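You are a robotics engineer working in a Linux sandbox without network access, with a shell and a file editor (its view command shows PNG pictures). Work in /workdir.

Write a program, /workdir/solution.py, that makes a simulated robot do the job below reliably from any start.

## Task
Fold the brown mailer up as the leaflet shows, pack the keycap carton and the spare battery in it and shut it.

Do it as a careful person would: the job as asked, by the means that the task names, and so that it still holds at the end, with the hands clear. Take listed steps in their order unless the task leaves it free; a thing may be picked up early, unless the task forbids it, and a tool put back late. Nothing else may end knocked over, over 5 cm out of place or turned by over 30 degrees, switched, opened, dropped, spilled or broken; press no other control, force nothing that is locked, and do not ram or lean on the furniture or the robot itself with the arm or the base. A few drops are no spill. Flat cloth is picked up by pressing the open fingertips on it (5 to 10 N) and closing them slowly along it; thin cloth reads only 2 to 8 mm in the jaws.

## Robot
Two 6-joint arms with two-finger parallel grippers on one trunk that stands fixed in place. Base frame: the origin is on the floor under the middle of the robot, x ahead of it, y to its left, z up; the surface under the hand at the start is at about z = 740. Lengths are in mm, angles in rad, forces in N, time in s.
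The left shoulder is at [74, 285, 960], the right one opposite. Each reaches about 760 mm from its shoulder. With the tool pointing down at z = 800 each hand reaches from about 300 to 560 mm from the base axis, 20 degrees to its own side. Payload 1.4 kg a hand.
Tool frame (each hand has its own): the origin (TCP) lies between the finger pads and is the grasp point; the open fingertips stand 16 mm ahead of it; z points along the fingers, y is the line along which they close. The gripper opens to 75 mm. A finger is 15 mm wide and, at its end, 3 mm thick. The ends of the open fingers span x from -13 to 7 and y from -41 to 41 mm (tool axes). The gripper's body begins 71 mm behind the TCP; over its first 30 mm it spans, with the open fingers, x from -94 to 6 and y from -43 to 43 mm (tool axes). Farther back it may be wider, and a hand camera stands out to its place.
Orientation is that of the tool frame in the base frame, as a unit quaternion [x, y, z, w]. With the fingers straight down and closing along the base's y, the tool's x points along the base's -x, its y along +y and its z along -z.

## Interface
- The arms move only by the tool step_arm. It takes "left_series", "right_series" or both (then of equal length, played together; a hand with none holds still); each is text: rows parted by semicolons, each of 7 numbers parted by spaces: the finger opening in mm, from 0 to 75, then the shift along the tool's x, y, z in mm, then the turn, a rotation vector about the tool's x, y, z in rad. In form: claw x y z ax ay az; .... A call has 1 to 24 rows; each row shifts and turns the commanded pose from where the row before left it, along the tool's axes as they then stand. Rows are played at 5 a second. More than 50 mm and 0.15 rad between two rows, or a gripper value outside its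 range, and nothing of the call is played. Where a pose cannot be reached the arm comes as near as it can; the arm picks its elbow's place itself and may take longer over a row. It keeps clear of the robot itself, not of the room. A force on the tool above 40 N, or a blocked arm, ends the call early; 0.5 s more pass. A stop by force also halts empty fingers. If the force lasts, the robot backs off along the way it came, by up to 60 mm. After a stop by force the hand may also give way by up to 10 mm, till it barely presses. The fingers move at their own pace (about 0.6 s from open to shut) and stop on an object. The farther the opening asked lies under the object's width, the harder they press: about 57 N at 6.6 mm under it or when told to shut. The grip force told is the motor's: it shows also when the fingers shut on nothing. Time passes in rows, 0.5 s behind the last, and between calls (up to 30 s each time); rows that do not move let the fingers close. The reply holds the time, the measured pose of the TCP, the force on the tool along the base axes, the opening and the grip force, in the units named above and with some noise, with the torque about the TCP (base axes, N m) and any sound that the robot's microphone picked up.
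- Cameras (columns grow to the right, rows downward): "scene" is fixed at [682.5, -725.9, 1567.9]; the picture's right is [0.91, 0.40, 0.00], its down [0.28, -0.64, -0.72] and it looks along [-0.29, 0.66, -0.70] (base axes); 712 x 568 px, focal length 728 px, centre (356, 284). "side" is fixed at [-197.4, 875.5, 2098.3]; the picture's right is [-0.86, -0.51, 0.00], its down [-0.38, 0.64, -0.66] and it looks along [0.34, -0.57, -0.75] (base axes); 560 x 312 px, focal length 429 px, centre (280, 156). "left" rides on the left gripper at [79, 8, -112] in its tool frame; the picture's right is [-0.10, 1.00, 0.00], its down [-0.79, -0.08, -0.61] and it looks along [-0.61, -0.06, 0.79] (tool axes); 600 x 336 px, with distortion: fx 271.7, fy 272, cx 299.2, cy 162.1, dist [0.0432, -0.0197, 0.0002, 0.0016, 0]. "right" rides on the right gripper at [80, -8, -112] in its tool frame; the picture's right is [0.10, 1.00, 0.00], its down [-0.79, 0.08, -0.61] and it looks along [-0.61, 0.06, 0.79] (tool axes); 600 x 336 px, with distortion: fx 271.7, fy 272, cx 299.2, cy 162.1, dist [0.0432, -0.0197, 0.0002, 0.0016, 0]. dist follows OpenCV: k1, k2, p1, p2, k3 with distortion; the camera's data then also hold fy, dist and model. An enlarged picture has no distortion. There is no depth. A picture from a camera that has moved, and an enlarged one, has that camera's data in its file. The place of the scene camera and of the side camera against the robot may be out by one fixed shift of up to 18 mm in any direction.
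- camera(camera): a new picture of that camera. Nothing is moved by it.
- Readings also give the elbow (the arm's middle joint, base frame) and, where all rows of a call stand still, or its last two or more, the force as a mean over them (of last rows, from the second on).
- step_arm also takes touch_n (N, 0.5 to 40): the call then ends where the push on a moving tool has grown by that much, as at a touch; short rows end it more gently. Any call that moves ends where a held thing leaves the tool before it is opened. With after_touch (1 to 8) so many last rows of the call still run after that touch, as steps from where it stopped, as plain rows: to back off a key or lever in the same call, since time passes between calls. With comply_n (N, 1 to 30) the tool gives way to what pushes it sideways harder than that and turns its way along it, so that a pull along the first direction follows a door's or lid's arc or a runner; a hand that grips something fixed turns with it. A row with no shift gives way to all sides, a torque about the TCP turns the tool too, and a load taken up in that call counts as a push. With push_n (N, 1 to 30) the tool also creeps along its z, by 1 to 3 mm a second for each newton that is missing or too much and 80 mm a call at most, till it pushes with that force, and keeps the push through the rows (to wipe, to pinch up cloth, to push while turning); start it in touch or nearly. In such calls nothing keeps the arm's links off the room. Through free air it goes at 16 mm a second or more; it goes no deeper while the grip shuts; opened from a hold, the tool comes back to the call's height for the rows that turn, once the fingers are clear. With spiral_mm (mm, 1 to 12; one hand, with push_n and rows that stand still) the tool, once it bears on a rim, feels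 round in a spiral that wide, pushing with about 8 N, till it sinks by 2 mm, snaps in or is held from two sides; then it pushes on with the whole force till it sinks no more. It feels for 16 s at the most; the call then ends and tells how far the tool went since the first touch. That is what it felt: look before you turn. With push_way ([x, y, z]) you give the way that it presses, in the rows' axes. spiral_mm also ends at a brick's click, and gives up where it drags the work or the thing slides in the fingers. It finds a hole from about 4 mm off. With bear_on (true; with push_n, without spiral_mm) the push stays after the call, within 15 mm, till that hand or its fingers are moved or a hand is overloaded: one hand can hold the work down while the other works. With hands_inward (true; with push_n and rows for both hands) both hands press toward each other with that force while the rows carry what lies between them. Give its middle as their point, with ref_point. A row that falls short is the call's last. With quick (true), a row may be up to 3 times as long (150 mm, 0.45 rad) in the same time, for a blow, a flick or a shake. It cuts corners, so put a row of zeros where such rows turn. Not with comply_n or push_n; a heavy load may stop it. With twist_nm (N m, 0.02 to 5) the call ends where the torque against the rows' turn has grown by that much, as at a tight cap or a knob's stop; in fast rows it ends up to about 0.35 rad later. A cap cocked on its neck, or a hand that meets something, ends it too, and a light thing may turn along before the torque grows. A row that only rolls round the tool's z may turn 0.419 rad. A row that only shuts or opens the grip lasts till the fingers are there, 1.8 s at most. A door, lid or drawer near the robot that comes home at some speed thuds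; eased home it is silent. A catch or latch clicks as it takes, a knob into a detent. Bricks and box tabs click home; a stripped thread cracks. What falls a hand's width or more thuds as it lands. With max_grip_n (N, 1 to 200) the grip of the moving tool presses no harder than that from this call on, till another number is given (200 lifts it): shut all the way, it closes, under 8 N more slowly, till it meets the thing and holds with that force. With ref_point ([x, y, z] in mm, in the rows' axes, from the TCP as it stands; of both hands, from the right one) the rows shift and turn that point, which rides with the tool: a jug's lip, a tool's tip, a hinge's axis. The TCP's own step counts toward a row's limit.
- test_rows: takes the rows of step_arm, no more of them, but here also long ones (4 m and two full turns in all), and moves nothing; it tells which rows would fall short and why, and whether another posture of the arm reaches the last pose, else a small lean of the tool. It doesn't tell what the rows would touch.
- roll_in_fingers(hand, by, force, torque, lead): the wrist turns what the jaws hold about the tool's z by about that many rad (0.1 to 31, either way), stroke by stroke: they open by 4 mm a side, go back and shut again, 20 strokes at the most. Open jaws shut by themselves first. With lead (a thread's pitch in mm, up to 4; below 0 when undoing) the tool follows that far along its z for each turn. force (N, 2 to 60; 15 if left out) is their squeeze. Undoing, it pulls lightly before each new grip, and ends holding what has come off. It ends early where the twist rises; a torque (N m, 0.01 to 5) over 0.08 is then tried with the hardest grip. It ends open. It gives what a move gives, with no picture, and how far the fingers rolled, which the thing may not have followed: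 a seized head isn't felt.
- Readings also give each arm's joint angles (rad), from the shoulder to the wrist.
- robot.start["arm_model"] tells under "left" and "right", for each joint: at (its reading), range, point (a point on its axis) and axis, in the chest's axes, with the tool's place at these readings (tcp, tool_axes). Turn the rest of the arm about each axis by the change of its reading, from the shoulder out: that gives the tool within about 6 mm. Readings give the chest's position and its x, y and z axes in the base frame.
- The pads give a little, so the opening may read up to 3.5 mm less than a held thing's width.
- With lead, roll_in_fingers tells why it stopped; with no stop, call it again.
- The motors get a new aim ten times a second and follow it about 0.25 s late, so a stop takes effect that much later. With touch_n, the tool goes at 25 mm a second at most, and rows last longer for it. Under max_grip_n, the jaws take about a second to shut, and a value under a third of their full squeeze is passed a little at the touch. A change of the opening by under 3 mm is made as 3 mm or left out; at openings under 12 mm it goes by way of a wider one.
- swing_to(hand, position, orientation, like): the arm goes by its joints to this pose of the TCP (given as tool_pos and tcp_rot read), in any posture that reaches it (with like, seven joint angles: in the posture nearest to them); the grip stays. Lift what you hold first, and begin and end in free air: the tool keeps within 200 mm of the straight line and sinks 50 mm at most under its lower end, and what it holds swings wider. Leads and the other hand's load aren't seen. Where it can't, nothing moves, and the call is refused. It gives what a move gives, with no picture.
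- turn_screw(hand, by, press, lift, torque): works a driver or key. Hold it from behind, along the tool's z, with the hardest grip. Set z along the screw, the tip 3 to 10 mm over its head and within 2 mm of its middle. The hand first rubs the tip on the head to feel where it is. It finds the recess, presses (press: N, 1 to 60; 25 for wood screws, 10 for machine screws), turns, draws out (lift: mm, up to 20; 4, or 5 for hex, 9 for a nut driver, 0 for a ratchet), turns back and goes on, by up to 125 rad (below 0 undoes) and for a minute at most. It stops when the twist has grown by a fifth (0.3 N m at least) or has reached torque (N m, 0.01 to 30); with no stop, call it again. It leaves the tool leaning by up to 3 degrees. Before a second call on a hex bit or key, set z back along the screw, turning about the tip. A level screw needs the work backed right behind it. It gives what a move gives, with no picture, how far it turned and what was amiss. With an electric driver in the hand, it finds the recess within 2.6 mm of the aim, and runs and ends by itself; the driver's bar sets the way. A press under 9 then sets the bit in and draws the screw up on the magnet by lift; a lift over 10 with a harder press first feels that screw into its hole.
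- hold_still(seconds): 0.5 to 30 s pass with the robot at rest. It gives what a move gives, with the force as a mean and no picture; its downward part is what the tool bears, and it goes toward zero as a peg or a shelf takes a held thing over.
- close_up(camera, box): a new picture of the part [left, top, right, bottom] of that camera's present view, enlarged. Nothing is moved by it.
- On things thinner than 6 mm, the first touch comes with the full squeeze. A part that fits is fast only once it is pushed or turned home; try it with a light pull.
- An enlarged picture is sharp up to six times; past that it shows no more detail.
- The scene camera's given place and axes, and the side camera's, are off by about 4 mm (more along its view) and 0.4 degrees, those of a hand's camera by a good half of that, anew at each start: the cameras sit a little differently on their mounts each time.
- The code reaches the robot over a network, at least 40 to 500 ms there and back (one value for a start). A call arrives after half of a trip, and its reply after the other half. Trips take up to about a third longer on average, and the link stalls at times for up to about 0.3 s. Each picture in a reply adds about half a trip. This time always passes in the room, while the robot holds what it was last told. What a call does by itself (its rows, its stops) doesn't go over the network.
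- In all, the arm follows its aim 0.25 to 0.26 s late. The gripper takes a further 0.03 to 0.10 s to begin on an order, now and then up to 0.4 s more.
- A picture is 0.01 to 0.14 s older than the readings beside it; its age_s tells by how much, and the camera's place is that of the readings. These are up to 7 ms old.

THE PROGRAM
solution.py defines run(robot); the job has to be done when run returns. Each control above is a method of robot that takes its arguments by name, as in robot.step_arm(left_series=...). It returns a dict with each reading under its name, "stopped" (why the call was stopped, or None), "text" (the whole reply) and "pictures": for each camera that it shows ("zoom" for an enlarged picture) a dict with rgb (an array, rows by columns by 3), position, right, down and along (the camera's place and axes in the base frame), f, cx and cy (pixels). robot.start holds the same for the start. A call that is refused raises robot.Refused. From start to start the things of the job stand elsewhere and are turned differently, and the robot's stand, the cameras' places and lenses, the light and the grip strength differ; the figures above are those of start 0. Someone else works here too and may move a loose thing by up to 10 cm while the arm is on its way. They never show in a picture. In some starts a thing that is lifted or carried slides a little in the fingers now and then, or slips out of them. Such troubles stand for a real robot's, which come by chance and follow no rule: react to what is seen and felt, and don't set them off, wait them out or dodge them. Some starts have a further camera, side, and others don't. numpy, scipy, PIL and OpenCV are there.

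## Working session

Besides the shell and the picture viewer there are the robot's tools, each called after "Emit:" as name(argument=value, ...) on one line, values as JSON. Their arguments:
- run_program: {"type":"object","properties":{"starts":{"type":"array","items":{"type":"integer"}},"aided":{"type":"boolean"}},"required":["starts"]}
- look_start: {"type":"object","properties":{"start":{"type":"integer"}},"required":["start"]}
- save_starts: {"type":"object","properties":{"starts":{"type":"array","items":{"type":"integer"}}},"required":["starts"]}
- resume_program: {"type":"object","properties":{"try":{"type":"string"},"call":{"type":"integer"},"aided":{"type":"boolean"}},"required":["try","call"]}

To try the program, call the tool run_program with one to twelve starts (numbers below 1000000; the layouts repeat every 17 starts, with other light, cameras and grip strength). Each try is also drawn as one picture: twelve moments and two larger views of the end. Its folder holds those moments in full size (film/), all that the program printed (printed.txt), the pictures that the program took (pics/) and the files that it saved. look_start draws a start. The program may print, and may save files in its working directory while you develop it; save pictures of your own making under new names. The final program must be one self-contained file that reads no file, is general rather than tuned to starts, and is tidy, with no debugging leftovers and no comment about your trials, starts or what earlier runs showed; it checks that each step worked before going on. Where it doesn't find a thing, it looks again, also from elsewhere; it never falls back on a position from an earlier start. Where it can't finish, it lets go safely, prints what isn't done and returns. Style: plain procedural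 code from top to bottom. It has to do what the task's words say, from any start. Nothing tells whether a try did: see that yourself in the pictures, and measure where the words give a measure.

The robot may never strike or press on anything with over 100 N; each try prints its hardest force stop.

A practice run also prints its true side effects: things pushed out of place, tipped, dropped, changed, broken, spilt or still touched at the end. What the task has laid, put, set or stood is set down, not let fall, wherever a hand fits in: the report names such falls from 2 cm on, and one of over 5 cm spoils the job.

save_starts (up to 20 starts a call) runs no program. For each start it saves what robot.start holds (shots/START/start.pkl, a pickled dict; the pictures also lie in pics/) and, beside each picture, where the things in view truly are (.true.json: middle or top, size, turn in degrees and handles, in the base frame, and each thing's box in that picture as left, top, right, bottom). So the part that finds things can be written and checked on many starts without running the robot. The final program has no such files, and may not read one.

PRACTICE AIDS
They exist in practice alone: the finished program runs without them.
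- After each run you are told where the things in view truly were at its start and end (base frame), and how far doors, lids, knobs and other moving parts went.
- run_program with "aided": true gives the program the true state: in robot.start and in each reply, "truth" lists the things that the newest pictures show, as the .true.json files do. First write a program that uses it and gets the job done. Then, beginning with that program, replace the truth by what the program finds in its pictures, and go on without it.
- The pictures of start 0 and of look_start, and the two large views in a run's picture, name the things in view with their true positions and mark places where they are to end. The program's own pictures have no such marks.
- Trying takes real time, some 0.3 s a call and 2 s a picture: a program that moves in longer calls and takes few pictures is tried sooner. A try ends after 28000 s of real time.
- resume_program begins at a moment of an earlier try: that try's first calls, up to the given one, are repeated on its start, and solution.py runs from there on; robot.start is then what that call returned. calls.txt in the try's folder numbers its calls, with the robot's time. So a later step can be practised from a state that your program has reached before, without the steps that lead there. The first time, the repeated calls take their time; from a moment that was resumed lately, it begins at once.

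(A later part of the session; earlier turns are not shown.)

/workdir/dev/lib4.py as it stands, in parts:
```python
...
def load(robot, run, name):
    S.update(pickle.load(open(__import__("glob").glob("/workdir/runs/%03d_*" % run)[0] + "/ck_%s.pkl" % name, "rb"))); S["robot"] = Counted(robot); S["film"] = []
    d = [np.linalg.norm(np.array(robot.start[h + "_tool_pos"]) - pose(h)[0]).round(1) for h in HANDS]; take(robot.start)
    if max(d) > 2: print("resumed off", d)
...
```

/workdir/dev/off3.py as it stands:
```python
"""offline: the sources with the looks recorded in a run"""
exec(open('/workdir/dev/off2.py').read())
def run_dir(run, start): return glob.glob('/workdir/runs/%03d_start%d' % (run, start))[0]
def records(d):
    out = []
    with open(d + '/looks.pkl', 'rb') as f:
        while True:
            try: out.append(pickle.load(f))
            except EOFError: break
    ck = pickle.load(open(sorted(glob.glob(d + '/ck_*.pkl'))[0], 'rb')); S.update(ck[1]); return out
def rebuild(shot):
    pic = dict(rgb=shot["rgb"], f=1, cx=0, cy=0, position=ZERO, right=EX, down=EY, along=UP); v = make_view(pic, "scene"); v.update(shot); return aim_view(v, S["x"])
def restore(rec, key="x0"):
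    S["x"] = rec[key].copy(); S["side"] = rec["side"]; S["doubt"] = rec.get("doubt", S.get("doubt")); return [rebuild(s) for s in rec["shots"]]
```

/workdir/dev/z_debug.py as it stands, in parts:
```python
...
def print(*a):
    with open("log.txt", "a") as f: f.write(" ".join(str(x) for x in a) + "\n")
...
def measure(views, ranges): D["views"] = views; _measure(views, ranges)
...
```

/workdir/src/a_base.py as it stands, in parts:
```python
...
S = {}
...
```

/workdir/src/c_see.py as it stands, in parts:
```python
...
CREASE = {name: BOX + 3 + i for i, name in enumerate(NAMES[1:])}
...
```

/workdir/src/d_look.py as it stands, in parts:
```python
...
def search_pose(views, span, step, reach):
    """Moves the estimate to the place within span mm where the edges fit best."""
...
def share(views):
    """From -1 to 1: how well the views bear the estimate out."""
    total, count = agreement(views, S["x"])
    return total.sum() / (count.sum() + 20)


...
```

```bash
cd /workdir; sed -n 80,140p dev/z_debug.py; head -12 runs/082_start7/log.txt | cut -c1-200; sed -n 30,44p runs/082_start7/calls.txt; python3 - <<'E'
import pickle
d=pickle.load(open('/workdir/runs/082_start0/looks.pkl','rb'))
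for n,t in d['truth'].items():
    if 'mailer' not in n or n=='brown mailer': print(n,{k:v for k,v in t.items() if k not in('box',)})
E
```

```text
    D["shot"] = D["shot"][-len(views):]
    r = _fit_item(views, name, place, base); t = D["truth"].get({"battery": "spare battery", "carton": "keycap carton"}[name])
    if sys._getframe(1).f_code.co_name != "find_item":
        keep(dict(kind="item", tag=name, x=S["x"].copy(), x0=S["x"].copy(), place=place, base=base, result=r, pose=None, angles={})); D["shot"] = []
        if t: print("  item%d #%d %s" % (len(D["looks"]) - 1, D["calls"], where_from()), name, r[0], "clar %.2f" % r[1], "err", np.r_[r[0][:2] - t["centre"][:2] - D["off"][:2], wrap(r[0][2] - t["yaw"] - D["off"][2], 180)], "z %.0f tilt %.0f" % (t["centre"][2] - TABLE, t.get("tilt", 0)), "stale" if t["n"] < D["calls"] - 2 else "")
    return r
_rest = rest
def rest():
    if not D["skip"]: _rest()
def staged(f):
    def g(*a, **k):
        key = (f.__name__ + " " + " ".join(x for x in a[:1] if isinstance(x, str)) + (" %d" % len(a[1]) if f.__name__ == "slide_mailer" else " " + a[1].__name__ if f.__name__ == "handle" else "") + (" " + "LR"[S["side"] > 0] if f.__name__ == "achieve" else "")).strip()
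        if D["skip"] and D["skip"] != key: return
        if D["skip"]: D["skip"] = None; S.update({k: v for k, v in D.pop("state").items() if k != "places"}); S["read"].update(S["robot"].start)
        if any(s in key for s in UNTIL): raise Trouble("stopping before " + key)
        print("== %s #%d t%.0f" % (key, D["calls"], S["read"]["t"]))
        pickle.dump((key, {k: v for k, v in S.items() if k != "robot"}, {k: D[k] for k in ("calls", "off", "truth")}), open("ck_%d.pkl" % D["calls"], "wb"))
        r = f(*a, **k)
        if f.__name__ == "survey":
            pose = true_state(-1)[0]; D["off"] = S["x"][BOX:BOX + 3] - pose; D["off"][2] = wrap(D["off"][2]); print(" box", S["x"][BOX:BOX + 3], "off", D["off"], "joints", S["x"][6:12], S["x"][24:30], "items", S["battery"], S["carton"])
        return r
    return g
survey, handle, slide_mailer, achieve = map(staged, (survey, handle, slide_mailer, achieve))
_begin = begin
def begin(robot):
    if "arm_model" in robot.start and robot.start["t"] < .1: return _begin(robot)
    best = []
    for path in glob.glob("/workdir/runs/%03d_*/ck_*.pkl" % RESUME):
        key, state, d = pickle.load(open(path, "rb"))
        best.append((abs(state["read"]["t"] - robot.start["t"]) + sum(np.linalg.norm(np.array(robot.start[h + "_tool_pos"]) - state["read"][h + "_tool_pos"]) for h in HANDS), -d["calls"], key, state, d))
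    miss, _, key, state, d = min(best, key=lambda b: b[:2]); state.setdefault("locked", set()); state.setdefault("places", ([338, -60, -95], [378, 0, -90])); state.setdefault("ranges", {}); state.setdefault("adrift", True); state.setdefault("trim", {h: np.zeros(6) for h in HANDS}); S.update(state, robot=robot); D.update(d, skip=key, state=dict(state)); print("resumed", key, d["calls"], "miss %.1f" % miss)
_run = run
def run(robot):
    t0 = time.time()
    try: _run(robot)
    except Exception: print(traceback.format_exc())
    peek("end", ("left", "right", "scene")); print("done t%.0f calls %d real %.0f" % (S["read"]["t"], D["calls"], time.time() - t0))
== survey #0 t0
 box [463.6  39.3 -42.2] off [ 3.6  1.3 -0.2] joints [-0.2 -0.1  0.1 -2.1 -0.4  0.3] [ 0.2 -0.2  0.1 -3.1 -0.4  1.5] items [402.7 403.3  16. ] [ 413.7 -298.    61. ]
== handle battery put_aside #27 t47
== handle carton put_aside #27 t47
  item0 #29 locate:1296 carton [ 413.7 -298.    61. ] clar 0.90 err [2.1 0.7 0.2] z 8 tilt 0 
   #41 heard: crack
  item1 #43 locate:1296 carton [ 360.  -410.7   -1. ] clar 0.84 err [2.4 1.  1.2] z 8 tilt 0 
 look2 #48 t82 handle:1364 sh0.70 0.5s box [464  39 -42] moved [0 0 0] err [-0.  0. -0.] 
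 look3 #51 t82 make_room:1619 sh0.69 0.5s box [464  39 -42] moved [0 0 0] err [ 0.  0. -0.] 
== slide_mailer  17 #51 t82
 look4 #62 t104 slide_mailer:954 sh0.70 0.5s box [411 -24 -42] moved [2 7 0] err [1.2 0.7 0.1] 
 look5 #71 t121 slide_mailer:954 sh0.71 0.5s box [354 -96 -42] moved [0 4 0] err [1.  0.2 0.5] 
30 53.5 s step_arm
31 55.4 s step_arm
32 56.5 s step_arm
33 58.2 s step_arm
34 62.0 s step_arm
35 63.5 s step_arm
36 66.2 s step_arm
37 67.3 s step_arm
38 68.6 s step_arm
39 69.7 s step_arm
40 71.2 s step_arm
41 74.7 s step_arm
42 76.4 s step_arm
43 76.8 s camera
44 80.1 s step_arm
brown mailer {'name': 'brown mailer', 'centre': [357.0, -96.0, 741.0], 'size': [176.0, 108.0, 3.0], 'yaw': -88.0, 'tilt': 0, 'foot_top_z': [740.0, 743.0], 'n': 29}
keycap carton {'name': 'keycap carton', 'centre': [335.0, -398.0, 748.0], 'size': [95.0, 50.0, 17.0], 'yaw': -5.0, 'tilt': 0, 'foot_top_z': [740.0, 757.0], 'n': 29}
spare battery {'name': 'spare battery', 'centre': [322.0, 237.0, 749.0], 'size': [70.0, 38.0, 18.0], 'yaw': -27.0, 'tilt': 0, 'foot_top_z': [740.0, 758.0], 'n': 29}
```

```bash
cd /workdir; sed -n 254,284p runs/082_start12/calls.txt | cut -c1-200 | tr '\n' ';'; echo; grep -v "^ look\|^==" runs/082_start12/log.txt | head -24 | cut -c1-200; cat dev/v.py | head -30; ls runs/082_start12/pics | wc -l;  ls runs/082_start12/pics | sed -n 88,104p | tr '\n' ' '
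```

```text
254 531.5 s step_arm;255 531.6 s camera;256 532.8 s step_arm;257 534.4 s step_arm;258 535.2 s step_arm;259 536.0 s step_arm;260 537.5 s step_arm;261 540.6 s step_arm;262 541.8 s step_arm;263 543.6 s step_arm;264 545.7 s step_arm;265 545.8 s camera;266 547.5 s step_arm;267 549.2 s step_arm;268 550.0 s step_arm;269 551.0 s step_arm;270 551.9 s step_arm;271 552.7 s step_arm;272 553.5 s step_arm;273 554.4 s step_arm;274 555.2 s step_arm;275 556.5 s step_arm;276 559.1 s step_arm;277 559.2 s camera;278 562.2 s step_arm;279 563.7 s step_arm;280 563.9 s camera;281 564.0 s camera;282 564.2 s close_up;283 569.0 s step_arm;284 569.2 s camera;
 box [ 504.8 -193.9    7.2] off [1.8 0.1 0.2] joints [ 0.3 -0.1  0.2 -2.2  0.8  2.8] [-0.1 -0.2 -0.2 -1.6 -0.8  1.8] items [502.  342.7  18. ] [ 547.3 -410.3   47. ]
   lag [0. 5. 1.] [ 1. -3. -2.]
   lag [ 2. -1. -1.] [ 4. -1.  3.]
   #77 stopped in row 8 (right hand): the force on the tool passed its limit at 40 N (the readings are from after the stop); the commanded pose is now the measured one
sliding the mailer: stopped in row 8 (right hand): the force on the tool passed its limit at 40 N (the readings are from after the stop); the commanded pose is now the measured one
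   anchored [-1.  2. -2.] [-4. -1. -2.] -> [-0. -0. -1.] [ 1.  2. -2.]
   #126 the left forearm leant on something, up to 7 N
   #127 the left forearm leant on something, up to 7 N
   #142 the left forearm leant on something, up to 5 N
   #143 the left forearm leant on something, up to 5 N
   lag [-2. -0.  4.] [-5. -1. -2.]
   #221 heard: click, click
   #246 heard: click, click
  item22 #255 locate:1296 battery [502.  342.7  18. ] clar 0.69 err [ 1.2 -1.4 -0.2] z 9 tilt 0 
  item23 #265 pack:1403 battery [367.3  41.1  -3. ] clar 0.46 err [-5.4 -5.  -4.2] z 75 tilt 10 
  item24 #277 pack:1410 battery [391.4  48.8  -1. ] clar 0.63 err [-1.3 -1.3 -0.2] z 9 tilt 0 
   lag [1. 2. 1.] [-5.  2. -1.]
  item26 #284 locate:1296 battery [393.4  48.8 178. ] clar 0.70 err [ 0.7 -1.3 -1.2] z 9 tilt 0 
moving the battery: the battery is not in the fingers
  item28 #300 locate:1296 battery [393.4  50.1  -2. ] clar 0.68 err [ 1.7 -2.  -0.2] z 9 tilt 0 
  item29 #302 locate:1296 battery [392.7  50.8  -2. ] clar 0.69 err [ 1.  -1.3 -0.2] z 9 tilt 0 
moving the battery: the battery is not in the fingers
  item31 #317 locate:1296 battery [393.4  54.8  -3. ] clar 0.68 err [ 1.7 -1.3 -1.2] z 9 tilt 0 
  item32 #319 locate:1296 battery [393.4  54.8  -2. ] clar 0.68 err [ 1.7 -1.3 -0.2] z 9 tilt 0 
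"""v.py run start index... : the pictures of those records, with the estimate drawn in if an index ends with +"""
exec(open('/workdir/dev/off3.py').read())
ims = []; R = None; a = sys.argv[1:]; run = int(a.pop(0))
for t in a:
    if t.endswith(":"): R = records(run_dir(run, int(t[:-1]))); continue
    t, _, pick = t.partition("/"); rec = R[int(t.rstrip("+"))]; V = restore(rec, "x")
    if pick: V = [V[int(c)] for c in pick]
    for v in V[-3:]:
        im = draw(v) if t.endswith("+") else np.ascontiguousarray(v["rgb"][:, :, ::-1]); cv2.putText(im, "%s %s" % (t, rec["tag"]), (5, 20), 0, .6, (0, 255, 255), 2); ims.append(im)
n = len(ims); montage(ims, 1 if n == 1 else 2 if n <= 4 else 3, 700 if n <= 2 else 600 if n <= 4 else 480)
262
112_left.png 113_right.json 113_right.png 114_zoom.json 114_zoom.png 125_right.json 125_right.png 133_left.json 133_left.png 134_right.json 134_right.png 135_zoom.json 135_zoom.png 144_right.json 144_right.png 154_left.json 154_left.png 
```

```bash
cd /workdir; python3 dev/v.py 082 12: 22 23 24 25 2>&1 | tail -3
```

```text
(no output)
```

View /workdir/pics/v.png

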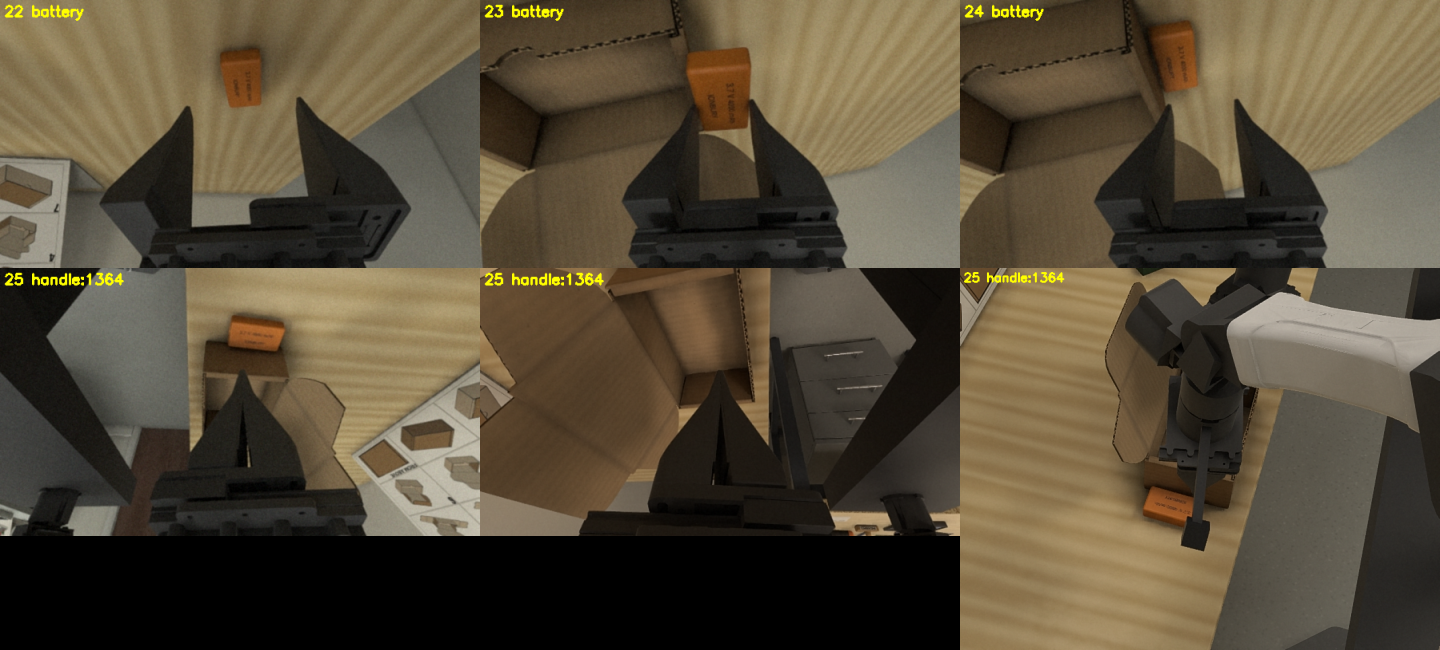

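```bash
cd /workdir; cut -c1-215 runs/082_start2/log.txt | sed 's/ moved \[[^]]*\]//; s/sh0\.[0-9]* [0-9.]*s //' | tail -42
```

```text
== handle battery put_aside #27 t37
  item0 #29 locate:1296 battery [426.3 182.   63. ] clar 0.68 err [ 0.5 -1.8  0.4] z 9 tilt 0 
  item1 #43 locate:1296 battery [361.3 329.3   0. ] clar 0.72 err [ 3.5 -1.5  0.4] z 9 tilt 0 
 look2 #48 t69 handle:1364 box [ 415  -12 -160] err [ 0.1  0.3 -0. ] 
== handle carton put_aside #48 t69
 look3 #51 t69 make_room:1619 box [ 415  -12 -160] err [-0.   0.4 -0. ] 
== slide_mailer  17 #51 t69
 look4 #62 t86 slide_mailer:954 box [ 372  -12 -137] err [-0.7  0.1 -0. ] 
 look5 #70 t98 slide_mailer:954 box [ 341  -28 -119] err [-0.2  0.6 -0.2] 
 look6 #79 t110 slide_mailer:954 box [ 350  -50 -104] err [-0.  -0.5 -0.3] 
 look7 #90 t125 slide_mailer:954 box [339 -54 -98] err [-1.1 -0.1 -0.3] 
 look8 #98 t135 slide_mailer:954 box [337 -58 -96] err [-0.4  0.4 -0.3] 
== achieve fold the front wall R #98 t135
 look9 #107 t154 raise_front:1046 box [338 -59 -94] err [-1.3 -0.   0.3] front=51 | H -12 41 4 (0 -4 -17) W 62 -89 47 (-1.8 6.4 -1.6) g62 lag 7 -0 -2
 look10 #116 t179 achieve:1607 box [340 -59 -94] err [-0.5  1.  -0.2] front=86 Lfe=-10 Rfe=-10 
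== achieve fold the back wall R #116 t179
 look11 #123 t201 raise_back:1100 box [339 -58 -94] err [-0.9  1.3  0.3] back=4(-3) front=76(+9)! | H -3 -15 7 (0 1 -17) W 105 213 42 (0.5 0.2 -0.0) g62 lag -3 -0 -1
   #126 the left forearm leant on something, up to 5 N
   #128 the left forearm leant on something, up to 9 N
   #129 the left forearm leant on something, up to 9 N
 look12 #133 t235 achieve:1607 box [344 -59 -92] err [-0.5  1.1  0.2] Rbe=-11(-6) lid=-21(-4) Lbe=-11(-3) 
== slide_mailer  6 #133 t235
 look13 #143 t253 slide_mailer:954 sh-0.02 2.6s box [372  -9 -91] err [-0.2  1.6  0.6] Rbe=-11(-7) 
 look14 #152 t266 slide_mailer:954 sh-0.00 2.7s box [377  -1 -90] err [0.4 1.9 0.3] Rbe=-11(-4) lid=-21(+7) 
== achieve fold the ears R #152 t266
 look15 #168 t309 achieve:1607 box [392   1 -83] err [5.3 1.  1.4] Rbe=94(+5) front=86(-3) Rfe=11(-15)! 
   lag [ 5. -1. -0.] [ 1.  2. -2.]
 look16 #180 t348 achieve:1607 box [387   0 -84] err [0.4 0.4 0.5] Rbe=94 Rfe=93 
== achieve fold the ears L #180 t348
 look17 #196 t392 achieve:1607 box [387   0 -84] err [0.2 0.4 0.5] Lfe=93 Lbe=92 
== achieve lock the side wall R #196 t392
lock the side wall: the right arm cannot reach
 look18 #202 t403 achieve:1607 box [387   0 -84] err [-0.7  0.2  0.5] Router=0(+4) 
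lock the side wall: the right arm cannot reach
 look19 #208 t413 achieve:1607 box [387   0 -84] err [-0.6  0.9  0.5] Router=0(+2) 
lock the side wall: the right arm cannot reach
 look20 #214 t423 achieve:1607 box [387  -1 -84] err [-0.5  0.7  0.5] Router=0 
lock the side wall: the right arm cannot reach
 look21 #220 t433 achieve:1607 box [388  -1 -84] err [-0.3  0.4  0.5] Router=0(+3) 
Stopped: could not lock the side wall. Not done: the side walls, packing, shutting the lid.
  peek22 #225 end box [0 0] -1 | H -117 -16 145 (0 1 -1) W 109 -18 144 (0.1 0.7 -0.6) g8 lag -3 1 -0
done t440 calls 225 real 502
```

```bash
cd /workdir; for k in 7 12 15; do echo "#### $k"; sed '/handle battery pack/,$d' runs/082_start$k/log.txt | grep -v "item\|slide_mailer:\|^== handle\|handle:" | sed 's/ moved \[[^]]*\]//; s/sh0\.[0-9]* [0-9.]*s //; s/box \[[^]]*\] //; s/ t[0-9]* / /; s/achieve:1607//; s/| H [^W]*W/W/' | cut -c1-150; done
```

```text
#### 7
== survey #0 t0
   #41 heard: crack
 look3 #51 make_room:1619 err [ 0.  0. -0.] 
== slide_mailer  17 #51 t82
   #84 stopped in row 8 (right hand): the force on the tool passed its limit at 40 N (the readings are from after the stop); the commanded pose is now
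sliding the mailer: stopped in row 8 (right hand): the force on the tool passed its limit at 40 N (the readings are from after the stop); the commande
   anchored [-2.  1. -2.] [-2. -1. -1.] -> [-1.  0. -1.] [ 3.  2. -1.]
   #96 stopped in row 17 (left hand): the force on the tool passed its limit at 40 N (the readings are from after the stop); the commanded pose is now
sliding the mailer: stopped in row 17 (left hand): the force on the tool passed its limit at 40 N (the readings are from after the stop); the commande
   anchored [ 0.  3. -3.] [ 0. -1. -1.] -> [ 2. -1. -1.] [ 5.  2. -1.]
== achieve fold the front wall R #126 t219
 look11 #135 raise_front:1046 err [-1.9  1.8 -0.7] front=56 W 61 -83 48 (-1.2 5.0 -0.3) g62 lag 6 5 -1
 look12 #144  err [0.6 0.9 0.6] Lfe=-9 Rfe=-9 front=86 
== achieve fold the back wall R #144 t269
 look13 #151 raise_back:1100 err [0.9 1.6 0.3] lid=-2(+3) back=4(-3) front=74(+10)! W 110 214 44 (-0.3 -0.4 0.3) g62 lag 2 1 1
fold the back wall: the lid's edge slipped off the finger
 look14 #157  err [1.  1.8 0.2] TILT 3 Lbe=0 back=4(-5) front=74(+2) Rbe=0 
 look15 #164 raise_back:1100 err [1.1 1.4 0.4] back=6 W 111 214 44 (-0.3 -0.2 0.0) g62 lag 3 0 1
   #167 the left forearm leant on something, up to 8 N
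   #169 the left forearm leant on something, up to 7 N
   #170 the left forearm leant on something, up to 8 N
 look16 #174  err [1.2 0.5 0.6] Lbe=-12(-2) lid=-20 Rbe=-12 
== slide_mailer  6 #174 t364
== achieve fold the ears R #193 t399
 look19 #209  err [0.4 0.7 0.1] Rfe=95 Rbe=89 
== achieve fold the ears L #209 t444
 look20 #225  err [0.7 0.1 0.1] Lbe=89 Lfe=96 
== achieve lock the side wall R #225 t491
 look21 #238 lift_side_flap:1175 err [1.7 0.6 0.1] back=83 front=86 Rtop=12 Router=44 Rinner=11 W 161 -10 104 (-1.9 0.6 -0.9) g62 lag -0 -2 -0
   #247 heard: click, click
 look22 #254  err [ 0.6 -0.2  0.3] Rfe=90 lid=-18(-2) Rtop=89 Router=90 Rinner=90 
== achieve lock the side wall L #254 t568
 look23 #263 lift_side_flap:1175 err [ 2.2 -0.5  0.7] Linner=11 Ltop=12 Louter=46 back=88(+3) W 158 -9 106 (-2.0 0.9 -1.7) g62 lag -3 -1 2
   #272 heard: click, click
 look24 #279  err [ 0.8 -0.3  0.2] Linner=92(-2) Ltop=87(+3) Louter=90 Lfe=90 
#### 12
== survey #0 t0
 look0 #30 make_room:1619 err [ 0.1 -0.6  0. ] 
== slide_mailer  17 #30 t37
   lag [0. 5. 1.] [ 1. -3. -2.]
   lag [ 2. -1. -1.] [ 4. -1.  3.]
   #77 stopped in row 8 (right hand): the force on the tool passed its limit at 40 N (the readings are from after the stop); the commanded pose is now
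sliding the mailer: stopped in row 8 (right hand): the force on the tool passed its limit at 40 N (the readings are from after the stop); the commande
   anchored [-1.  2. -2.] [-4. -1. -2.] -> [-0. -0. -1.] [ 1.  2. -2.]
== achieve fold the front wall R #96 t139
 look8 #105 raise_front:1046 err [-2.1  0.1 -1.5] front=59 W 60 -82 48 (-0.8 4.3 0.7) g63 lag 5 7 -1
 look9 #114  err [-0.  -0.5 -0.4] Lfe=-12 front=87 Rfe=-12(+14)! 
== achieve fold the back wall R #114 t184
 look10 #121 raise_back:1100 err [ 0.9  0.3 -0.4] front=75(+11)! back=5 W 109 215 45 (-0.1 0.2 -0.9) g62 lag 1 1 2
   #126 the left forearm leant on something, up to 7 N
   #127 the left forearm leant on something, up to 7 N
 look11 #131  err [ 1.1 -0.4 -0.2] Lbe=-10(-14)! lid=-20(-25)! Rbe=-10(-14)! 
 look12 #138 raise_back:1100 sh-0.60 0.1s err [ 0.4 -1.1  0. ] back=82(-82)! W 108 211 45 (0.1 -0.0 -0.2) g62 lag -0 -2 2
   #142 the left forearm leant on something, up to 5 N
   #143 the left forearm leant on something, up to 5 N
 look13 #147  err [ 0.8 -1.1 -0.8] Lbe=-14 lid=-22 Rbe=-14(-2) 
== slide_mailer  6 #147 t290
== achieve fold the ears R #167 t322
   lag [-2. -0.  4.] [-5. -1. -2.]
 look16 #183  err [ 0.6  0.3 -0.1] Rfe=97 Rbe=89 
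== achieve fold the ears L #183 t364
 look17 #199  err [ 0.4  0.1 -0.2] Lfe=96 Lbe=89 
== achieve lock the side wall R #199 t406
 look18 #212 lift_side_flap:1175 err [ 0.5  0.  -0.1] front=87(-2) Router=46 Rtop=11 Rinner=10 W 157 -11 104 (-1.5 0.2 -0.1) g62 lag -4 -3 -1
   #221 heard: click, click
 look19 #228  err [ 0.6 -0.5 -0.4] Rfe=90 Router=90 lid=-20(-2) Rtop=89 Rinner=90 
== achieve lock the side wall L #228 t474
 look20 #237 lift_side_flap:1175 err [ 1.4 -0.5 -0.3] Linner=11 Ltop=12 Louter=44 back=88(+2) W 162 -8 104 (-1.9 0.4 -1.1) g62 lag 1 -0 0
   #246 heard: click, click
 look21 #253  err [ 0.1 -0.3 -0.5] Lfe=90 Linner=93(-3) Ltop=87(+3) Louter=90 
#### 15
== survey #0 t0
 look3 #50 make_room:1619 err [ 0.1  0.1 -0. ] 
== slide_mailer  17 #50 t66
   lag [ 5. -0.  0.] [-0.  3. -1.]
   lag [ 5. -1.  2.] [ 2. -1.  6.]
   lag [4. 1. 2.] [ 1. -1.  1.]
== achieve fold the front wall R #91 t126
 look8 #100 raise_front:1046 err [-1.1 -0.8 -0.1] front=50 W 61 -92 50 (-2.6 8.0 -5.8) g62 lag 6 -4 0
 look9 #109  err [-0.  -0.5  0. ] Rfe=-12 front=87 Lfe=-12 
== achieve fold the back wall R #109 t171
 look10 #116 raise_back:1100 err [0.1 0.3 0.6] front=75(+9)! back=2 W 108 214 42 (-0.1 0.7 -0.9) g62 lag 0 1 -1
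fold the back wall: the lid's edge slipped off the finger
 look11 #122  err [ 0.1 -0.1 -0.2] TILT 1 Rbe=0 front=75 back=2(-2) Lbe=0 
 look12 #129 raise_back:1100 err [-0.1  0.7  0.5] back=4(-2) W 109 214 44 (-0.1 0.3 -0.8) g62 lag 1 1 1
   #134 the left forearm leant on something, up to 8 N
   #135 the left forearm leant on something, up to 8 N
 look13 #139  err [0.7 0.1 0. ] Rbe=-12 lid=-20 Lbe=-12 
== slide_mailer  6 #139 t257
== achieve fold the ears R #150 t274
   lag [4. 1. 3.] [ 1. -2. -0.]
 look15 #166  err [ 0.9  0.4 -0. ] Rfe=94 Rbe=92 
== achieve fold the ears L #166 t316
 look16 #182  err [ 0.9 -0.1 -0.1] Lbe=92 Lfe=92 
== achieve lock the side wall R #182 t359
 look17 #195 lift_side_flap:1175 err [ 1.  -0.1  0.1] Rinner=11 Rtop=12 Router=44 front=87 back=83 W 161 -9 104 (-2.2 1.6 -2.1) g62 lag -0 -1 0
   #204 heard: click, click
   lag [5. 1. 1.] [ 4.  1. -0.]
 look18 #211  err [1.6 0.1 0.5] Rinner=95(-5) Rtop=85(+5) Rfe=90 Router=90 Rbe=90 lid=-20 
== achieve lock the side wall L #211 t427
 look19 #220 lift_side_flap:1175 err [ 1.5 -0.4  0.6] Rinner=95(-5) Rtop=85(+5) back=88 Linner=11 Louter=46 Ltop=12 W 157 -6 104 (-1.4 0.7 -0.5) g62 l
   #229 heard: click, click
 look20 #236  err [ 0.4 -0.4  0. ] Rinner=95(-5) Rtop=84(+6) Lbe=90 Lfe=90 Linner=92(-2) Louter=90 Ltop=87(+3) 
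```

```bash
cd /workdir; python3 dev/v.py 082 2: 14+ 12: 11+ 2>&1 | tail -3; cat dev/off3.py; python3 - <<'E'
exec(open('/workdir/dev/off3.py').read())
for st,ks in ((2,(12,13,14,15)),(12,(11,13))):
    R=records(run_dir(82,st))
    for k in ks:
        r=R[k]; print(st,k,{n:(round(r['x'][CREASE[n]]),r['angles'].get(n)) for n in ('front','back','lid','tuck','right front ear','right back ear','left wing','right wing')})
E
```

```text
"""offline: the sources with the looks recorded in a run"""
exec(open('/workdir/dev/off2.py').read())
def run_dir(run, start): return glob.glob('/workdir/runs/%03d_start%d' % (run, start))[0]
def records(d):
    out = []
    with open(d + '/looks.pkl', 'rb') as f:
        while True:
            try: out.append(pickle.load(f))
            except EOFError: break
    ck = pickle.load(open(sorted(glob.glob(d + '/ck_*.pkl'))[0], 'rb')); S.update(ck[1]); return out
def rebuild(shot):
    pic = dict(rgb=shot["rgb"], f=1, cx=0, cy=0, position=ZERO, right=EX, down=EY, along=UP); v = make_view(pic, "scene"); v.update(shot); return aim_view(v, S["x"])
def restore(rec, key="x0"):
    S["x"] = rec[key].copy(); S["side"] = rec["side"]; S["doubt"] = rec.get("doubt", S.get("doubt")); return [rebuild(s) for s in rec["shots"]]
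2 12 {'front': (73, None), 'back': (84, None), 'lid': (-25, -21.0), 'tuck': (0, None), 'right front ear': (-10, -9.8), 'right back ear': (-17, -11.1), 'left wing': (-1, 0.2), 'right wing': (0, 1.2)}
2 13 {'front': (73, None), 'back': (80, None), 'lid': (-19, -21.0), 'tuck': (0, None), 'right front ear': (-10, -9.8), 'right back ear': (-18, -11.1), 'left wing': (-1, 0.2), 'right wing': (0, 1.2)}
2 14 {'front': (73, None), 'back': (76, None), 'lid': (-14, -21.0), 'tuck': (1, None), 'right front ear': (-10, -9.8), 'right back ear': (-15, -11.1), 'left wing': (-1, 0.2), 'right wing': (0, 1.2)}
2 15 {'front': (83, 86.0), 'back': (73, None), 'lid': (-29, None), 'tuck': (1, None), 'right front ear': (-4, 10.8), 'right back ear': (99, 93.5), 'left wing': (-1, 0.2), 'right wing': (0, 1.2)}
12 11 {'front': (74, None), 'back': (0, None), 'lid': (-45, -19.7), 'tuck': (0, None), 'right front ear': (-12, -11.8), 'right back ear': (-24, -9.9), 'left wing': (-1, 0.1), 'right wing': (0, 1.3)}
12 13 {'front': (74, None), 'back': (84, None), 'lid': (-23, -22.0), 'tuck': (0, None), 'right front ear': (-12, -11.7), 'right back ear': (-15, -13.7), 'left wing': (-1, 0.1), 'right wing': (1, 1.4)}
```

View /workdir/pics/v.png

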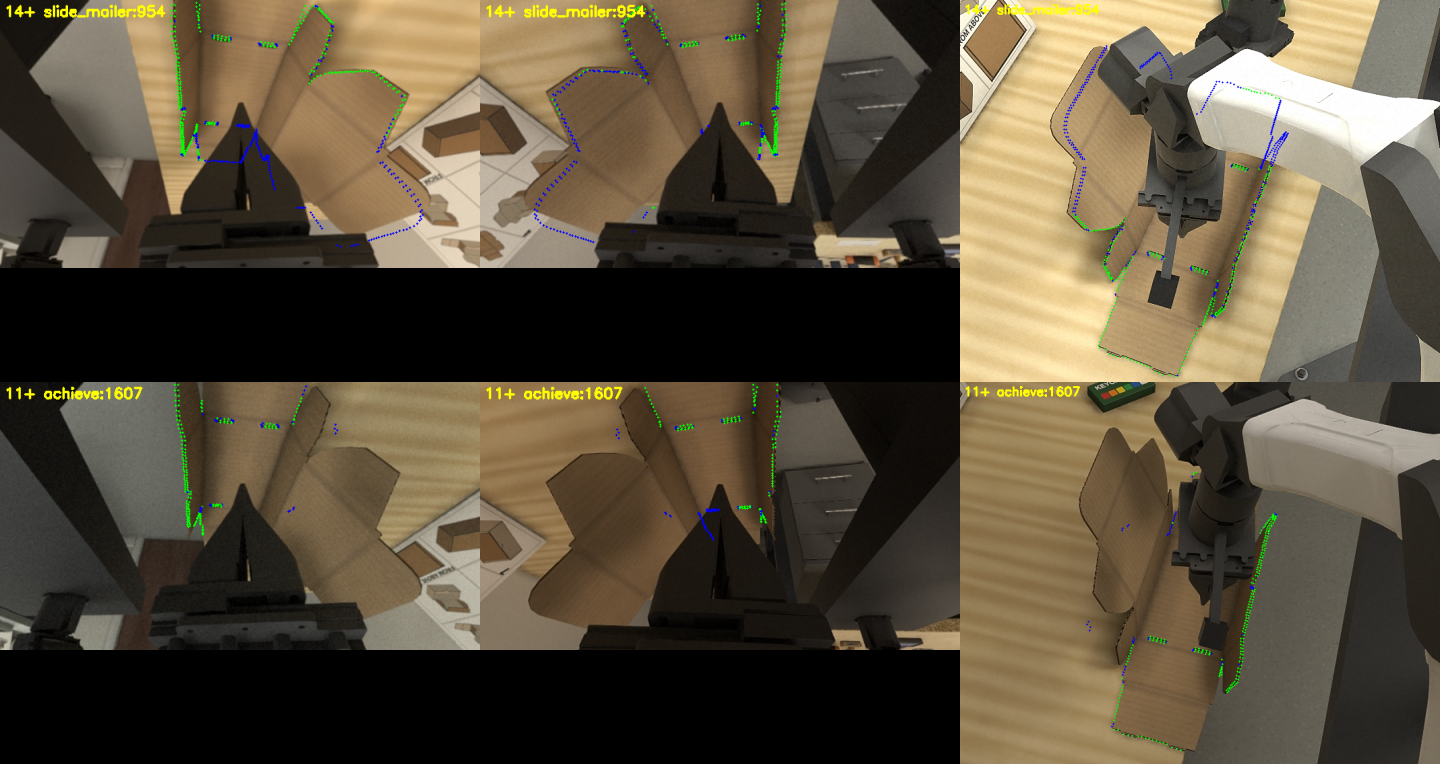

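```bash
cd /workdir; sed -n '/^def visible_edges/,/^def find_blank/p' src/c_see.py; python3 - <<'E'
exec(open('/workdir/dev/off3.py').read())
for st in (0,2,7,12,15):
    R=records(run_dir(82,st)); out=[]
    for k,r in enumerate(R):
        if 'tuck' in r['angles'] and abs(r['angles']['tuck'])<60: out.append((k,round(r['x'][CREASE['tuck']]),round(r['angles']['tuck'])))
    print(st,out[3:14])
E
```

```text
def visible_edges(x, eye):
    """The cut edges and bent creases that can be seen from eye: their panels, points and directions."""
    Q, t = panel_poses(x)
    panel, crease = RIM[:, 0].astype(int), RIM[:, 5] > 0
    local_eye = np.einsum("pji,pj->pi", Q, eye - t) - 1.5 * UP
    flat, out = np.c_[RIM[:, 1:3], 0 * panel], np.c_[RIM[:, 3:5], 0 * panel]
    sight = local_eye[panel] - flat
    near, facing = np.sign(sight[:, 2:]) * UP, (sight * out).sum(1)
    bend = np.radians(x[BOX + 2 + panel]) * crease
    outside = (sight[:, 2] < 0) | (facing * np.sin(bend) > sight[:, 2] * np.cos(bend))
    corner = out * np.sin(bend / 2)[:, None] - UP * np.cos(bend / 2)[:, None]
    groups = [(~crease, near), (~crease & (facing > 0), -near), ((bend > 0.7) & outside, corner)]
    index = np.concatenate([np.flatnonzero(use) for use, _ in groups])
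    panel, flat = panel[index], flat[index] + 1.5 * (UP + np.vstack([off[use] for use, off in groups]))
    points = np.einsum("nij,nj->ni", Q[panel], flat) + t[panel]
    rays = (points - eye) @ Q
    share = -local_eye[:, 2:] / np.where(abs(rays[..., 2]) < 1e-6, 1e-6, rays[..., 2])
    hit = np.clip(local_eye[:, None, :2] + share[..., None] * rays[..., :2] + [230.5, 130.5], 0, [459, 419]).astype(int)
    before = (share > 0) & ((1 - share) * np.linalg.norm(points - eye, axis=1) > 4) & (abs(local_eye[:, 2:] + rays[..., 2]) > 1.6)
    seen = ~(before & (FACES[np.arange(len(Q))[:, None], hit[..., 1], hit[..., 0]] > 0)).any(0)
    seen &= ~np.array(["ear" in name and x[CREASE[name.split()[0] + " inner"]] > 70 for name in NAMES])[panel] & (points[:, 2] > TABLE - 0.5)
    return panel[seen], points[seen], np.einsum("nij,nj->ni", Q[panel], cross(UP, out[index]))[seen]


def in_picture(view, x):
    """The visible edge points that fall in the picture, with their pixels and their directions there."""
    panel, points, along = visible_edges(x, view["eye"])
    uv, ok = project(view, points)
    step = project(view, points[ok] + along[ok])[0] - uv[ok]
    return panel[ok], points[ok], uv[ok], step / (np.linalg.norm(step, axis=1)[:, None] + 1e-9)


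def edge_offsets(view, uv, along, width):
    """How far across each of the model's edges the picture shows one, within about width pixels; and how surely."""
    offsets_tried = np.arange(-np.ceil(3 * width) - 1, np.ceil(3 * width) + 1.1, 0.5)
    probes = uv[:, None] + offsets_tried[:, None] * (along[:, ::-1] * [1, -1])[:, None]
    profile = sum(sample(view["colour"], probes + k * along[:, None]) for k in (-2, 0, 2)) / 3
    strength = np.linalg.norm(profile[:, 4:] - profile[:, :-4], axis=2) * ~view["dark"][pixel(view, probes[:, 2:-2])]
    strength = np.minimum(strength, 0.5) ** 2
    weight = (strength / (strength.max(1, keepdims=True) + 0.01)) ** 1.5 * np.exp(-0.5 * (offsets_tried[2:-2] / width) ** 2)
    total = weight.sum(1)
    return weight @ offsets_tried[2:-2] / (total + 1e-9), total / (total + 0.3)


def edge_rows(view, x, width, seen_at=None):
    """The edges' misses in pixels, their weights, and how they change with the estimate."""
    panel, points, uv, along = in_picture(view, x)
    across = along[:, ::-1] * [1, -1]
    if seen_at is None:
        miss, weight = edge_offsets(view, uv, along, width)
        weight = weight / np.sqrt(1 + (2 * miss / width) ** 2)
    else:
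        miss, weight = ((project(view, carry(points, x[BOX:BOX + 3], seen_at))[0] - uv) * across).sum(1), np.ones(len(uv))
    slope = np.stack([((project(view, points + 0.1 * e)[0] - uv) * across).sum(1) for e in np.eye(3)], 1) * 10
    wrench = np.hstack([slope, cross(points, slope)])
    Q, t = panel_poses(x)
    creases = [twist(Q[i] @ [out[1], -out[0], 0], Q[i] @ [*at, 1.5] + t[i]) for i, (_, at, out, _) in list(enumerate(PANELS.values()))[1:]]
    J, k = np.zeros((len(uv), SIZE)), SLOT[view["camera"]]
    J[:, k:k + len(view["twists"])] = -wrench @ view["twists"].T
    J[:, BOX:BOX + 3] = np.c_[slope[:, :2], wrench @ twist(UP, t[0])]
    J[:, BOX + 3:] = wrench @ np.array(creases).T * CARRIED[panel]
    return J, miss, weight / max(width, 2) ** 2


def carry(points, old, new):
    """Points that ride along as the mailer goes from one pose to another."""
    return (points - [old[0], old[1], 0]) @ turn(UP, new[2] - old[2]).T + [new[0], new[1], 0]


def fit(views, doubt, widths=(3, 3, 2, 2, 1.5, 1.5, 1, 1, 1), learn=False):
    """Draws the estimate onto the pictures' edges; doubt is how far the mailer's pose and angles may be out."""
    count = SIZE + 6 * len(views)
    prior = np.diag(1 / np.r_[np.ones(BOX), doubt, np.repeat([view["doubt"] for view in views], 6)] ** 2)
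    prior[:BOX, :BOX] = np.linalg.inv(S["doubt"])
    first = np.r_[S["x"], np.zeros(count - SIZE)]
    x = first.copy()
    for width in widths:
        H, pull = prior.copy(), prior @ (first - x)
        for i, view in enumerate(views):
            own, k = slice(SIZE + 6 * i, SIZE + 6 * i + 6), SLOT[view["camera"]] + 6 * (view["camera"] in HANDS)
            rows, miss, weight = edge_rows(aim_view(view, x, x[own]), x, width, view.get("seen at") if width > 4 else None)
            J = np.hstack([rows, np.zeros((len(rows), count - SIZE))])
            J[:, own] = rows[:, k:k + 6]
            H += J.T @ (J * weight[:, None])
            pull += J.T @ (weight * miss)
        x += np.linalg.solve(H, pull)
    spread = np.linalg.inv(H)
    S["x"][BOX:] = x[BOX:SIZE]
    if learn:
        S["x"][:BOX], S["doubt"] = x[:BOX], spread[:BOX, :BOX]
    return np.sqrt(np.diag(spread))[BOX:SIZE]


def evidence(view, reach):
    """For each direction, from -1 to 1 at each pixel: does an edge run that way within reach pixels?"""
    if reach not in view:
        smooth = cv2.GaussianBlur(view["colour"], (0, 0), 0.8)
        dx, dy = cv2.Sobel(smooth, -1, 1, 0) / 8, cv2.Sobel(smooth, -1, 0, 1) / 8
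        xx, xy, yy = [cv2.GaussianBlur((a * b).sum(2) * ~view["dark"], (0, 0), 1.2) for a, b in ((dx, dx), (dx, dy), (dy, dy))]
        maps = []
        for c, s in zip(*cos_sin(np.arange(BINS) * 360 / BINS)):
            lined_up = np.sqrt(np.maximum(float(c) * (yy - xx) - 2 * float(s) * xy - 0.6 * (xx + yy), 0) / 0.4)
            near = cv2.dilate(lined_up, cv2.getStructuringElement(cv2.MORPH_ELLIPSE, (2 * reach - 1,) * 2))
            maps.append(cv2.GaussianBlur(np.clip(np.log2(near / 0.025 + 1e-3), -1, 1), (0, 0), 0.5 * reach))
        view[reach] = np.array(maps)
    return view[reach]


def direction_bin(along):
    return np.round(np.arctan2(along[..., 1], along[..., 0]) / np.pi * BINS).astype(int) % BINS


def agreement(views, x, reach=2):
    """For each panel, the edge evidence along it and the number of its points in view."""
    total, count = np.zeros(len(NAMES)), np.zeros(len(NAMES))
    for view in views:
        panel, _, uv, along = in_picture(view, x)
        total += np.bincount(panel, evidence(view, reach)[(direction_bin(along), *pixel(view, uv))], len(NAMES))
        count += np.bincount(panel, minlength=len(NAMES))
    return total, count


def top_view(view, image, grid):
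    uv, ok = project(view, grid)
    return sample(image, uv), ok


def table_grid(height, cell):
    x, y = np.meshgrid(np.arange(0, 900, cell), np.arange(-750, 750, cell), indexing="ij")
    return np.dstack([x, y, np.full(x.shape, TABLE + height)])


def outline_scores(view, yaws, cell=4):
    """How well the flat blank's outline fits this picture, for each yaw and each place of its middle on the table."""
    colour, ok = top_view(view, cv2.GaussianBlur(view["colour"], (0, 0), 1), table_grid(2, cell))
    card = cv2.GaussianBlur(colour @ np.float32([-0.5, 1, -0.5]), (0, 0), 1)
    slope = np.dstack([cv2.Sobel(card, -1, 0, 1), cv2.Sobel(card, -1, 1, 0)]) / 8
    slope *= (cv2.erode(ok.astype(np.uint8), np.ones((3, 3))) / (np.linalg.norm(slope, axis=2) + 0.03))[..., None]
    blank, scores = np.pad(FACES.max(0), ((160, 0), (60, 60))).astype(np.float32), []
    blank = cv2.resize(cv2.morphologyEx(blank, cv2.MORPH_CLOSE, np.ones((5, 5))), None, fx=1 / cell, fy=1 / cell, interpolation=cv2.INTER_AREA).T
    for yaw in yaws:
        turned = cv2.warpAffine(blank, cv2.getRotationMatrix2D((len(blank) // 2,) * 2, float(yaw), 1), blank.shape)
        edges = [cv2.Sobel(turned, -1, 0, 1) / 8, cv2.Sobel(turned, -1, 1, 0) / 8]
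        scores.append(sum(cv2.filter2D(slope[..., i], -1, edges[i], borderType=cv2.BORDER_CONSTANT) for i in (0, 1)))
    return np.array(scores)


def best_pose(scores, yaws, cell=4):
    k, i, j = np.unravel_index(scores.argmax(), scores.shape)
    return np.array([i * cell, j * cell - 750, yaws[k]], float)


def find_blank(views):
0 []
2 []
7 []
12 [(10, 0, 0), (25, 0, -1)]
15 [(12, 1, 0)]
```

```bash
cd /workdir; cat > dev/t16.py <<'E'
exec(open('/workdir/dev/off3.py').read())
for st,k in ((0,14),(2,12),(7,16),(12,11),(12,13),(15,13)):
    r=records(run_dir(82,st))[k]
    for extra in ({}, {"tuck":(-30,6)}):
        V=restore(r,"x0"); S["locked"]=set(); t0=time.time()
        search_pose(V,24,4,4); measure(V,{**r["ranges"],**extra})
        print(st,k,"%.2f %.1fs"%(share(V),time.time()-t0),{n:(round(S['x'][CREASE[n]]),r['angles'].get(n)) for n in ('front','back','lid','tuck','right back ear','left back ear')})
E
python3 dev/t16.py
```

```text
0 14 0.56 1.2s {'front': (75, None), 'back': (82, None), 'lid': (-20, -20.7), 'tuck': (0, None), 'right back ear': (-12, -10.9), 'left back ear': (-12, -10.9)}
0 14 0.56 1.3s {'front': (75, None), 'back': (81, None), 'lid': (-18, -20.7), 'tuck': (-4, None), 'right back ear': (-11, -10.9), 'left back ear': (-11, -10.9)}
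2 12 0.19 1.2s {'front': (73, None), 'back': (69, None), 'lid': (-1, -21.0), 'tuck': (-1, None), 'right back ear': (-24, -11.1), 'left back ear': (0, -11.1)}
2 12 0.26 1.3s {'front': (73, None), 'back': (72, None), 'lid': (0, -21.0), 'tuck': (-21, None), 'right back ear': (-23, -11.1), 'left back ear': (-3, -11.1)}
7 16 0.65 1.1s {'front': (71, None), 'back': (83, None), 'lid': (-20, -19.6), 'tuck': (0, None), 'right back ear': (-13, -11.7), 'left back ear': (-13, -11.6)}
7 16 0.66 1.3s {'front': (71, None), 'back': (83, None), 'lid': (-19, -19.6), 'tuck': (-2, None), 'right back ear': (-13, -11.7), 'left back ear': (-13, -11.6)}
12 11 0.51 1.1s {'front': (74, None), 'back': (0, None), 'lid': (-45, -19.7), 'tuck': (0, None), 'right back ear': (-24, -9.9), 'left back ear': (-24, -9.9)}
12 11 0.51 1.2s {'front': (74, None), 'back': (0, None), 'lid': (-45, -19.7), 'tuck': (6, None), 'right back ear': (-24, -9.9), 'left back ear': (-24, -9.9)}
12 13 0.54 1.1s {'front': (74, None), 'back': (84, None), 'lid': (-23, -22.0), 'tuck': (0, None), 'right back ear': (-15, -13.7), 'left back ear': (-15, -13.7)}
12 13 0.54 1.2s {'front': (74, None), 'back': (84, None), 'lid': (-23, -22.0), 'tuck': (0, None), 'right back ear': (-15, -13.7), 'left back ear': (-15, -13.7)}
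15 13 0.47 1.2s {'front': (73, None), 'back': (82, None), 'lid': (-20, -20.4), 'tuck': (0, None), 'right back ear': (-12, -11.5), 'left back ear': (-11, -11.5)}
15 13 0.34 1.2s {'front': (72, None), 'back': (72, None), 'lid': (0, -20.4), 'tuck': (-18, None), 'right back ear': (-8, -11.5), 'left back ear': (-4, -11.5)}
```

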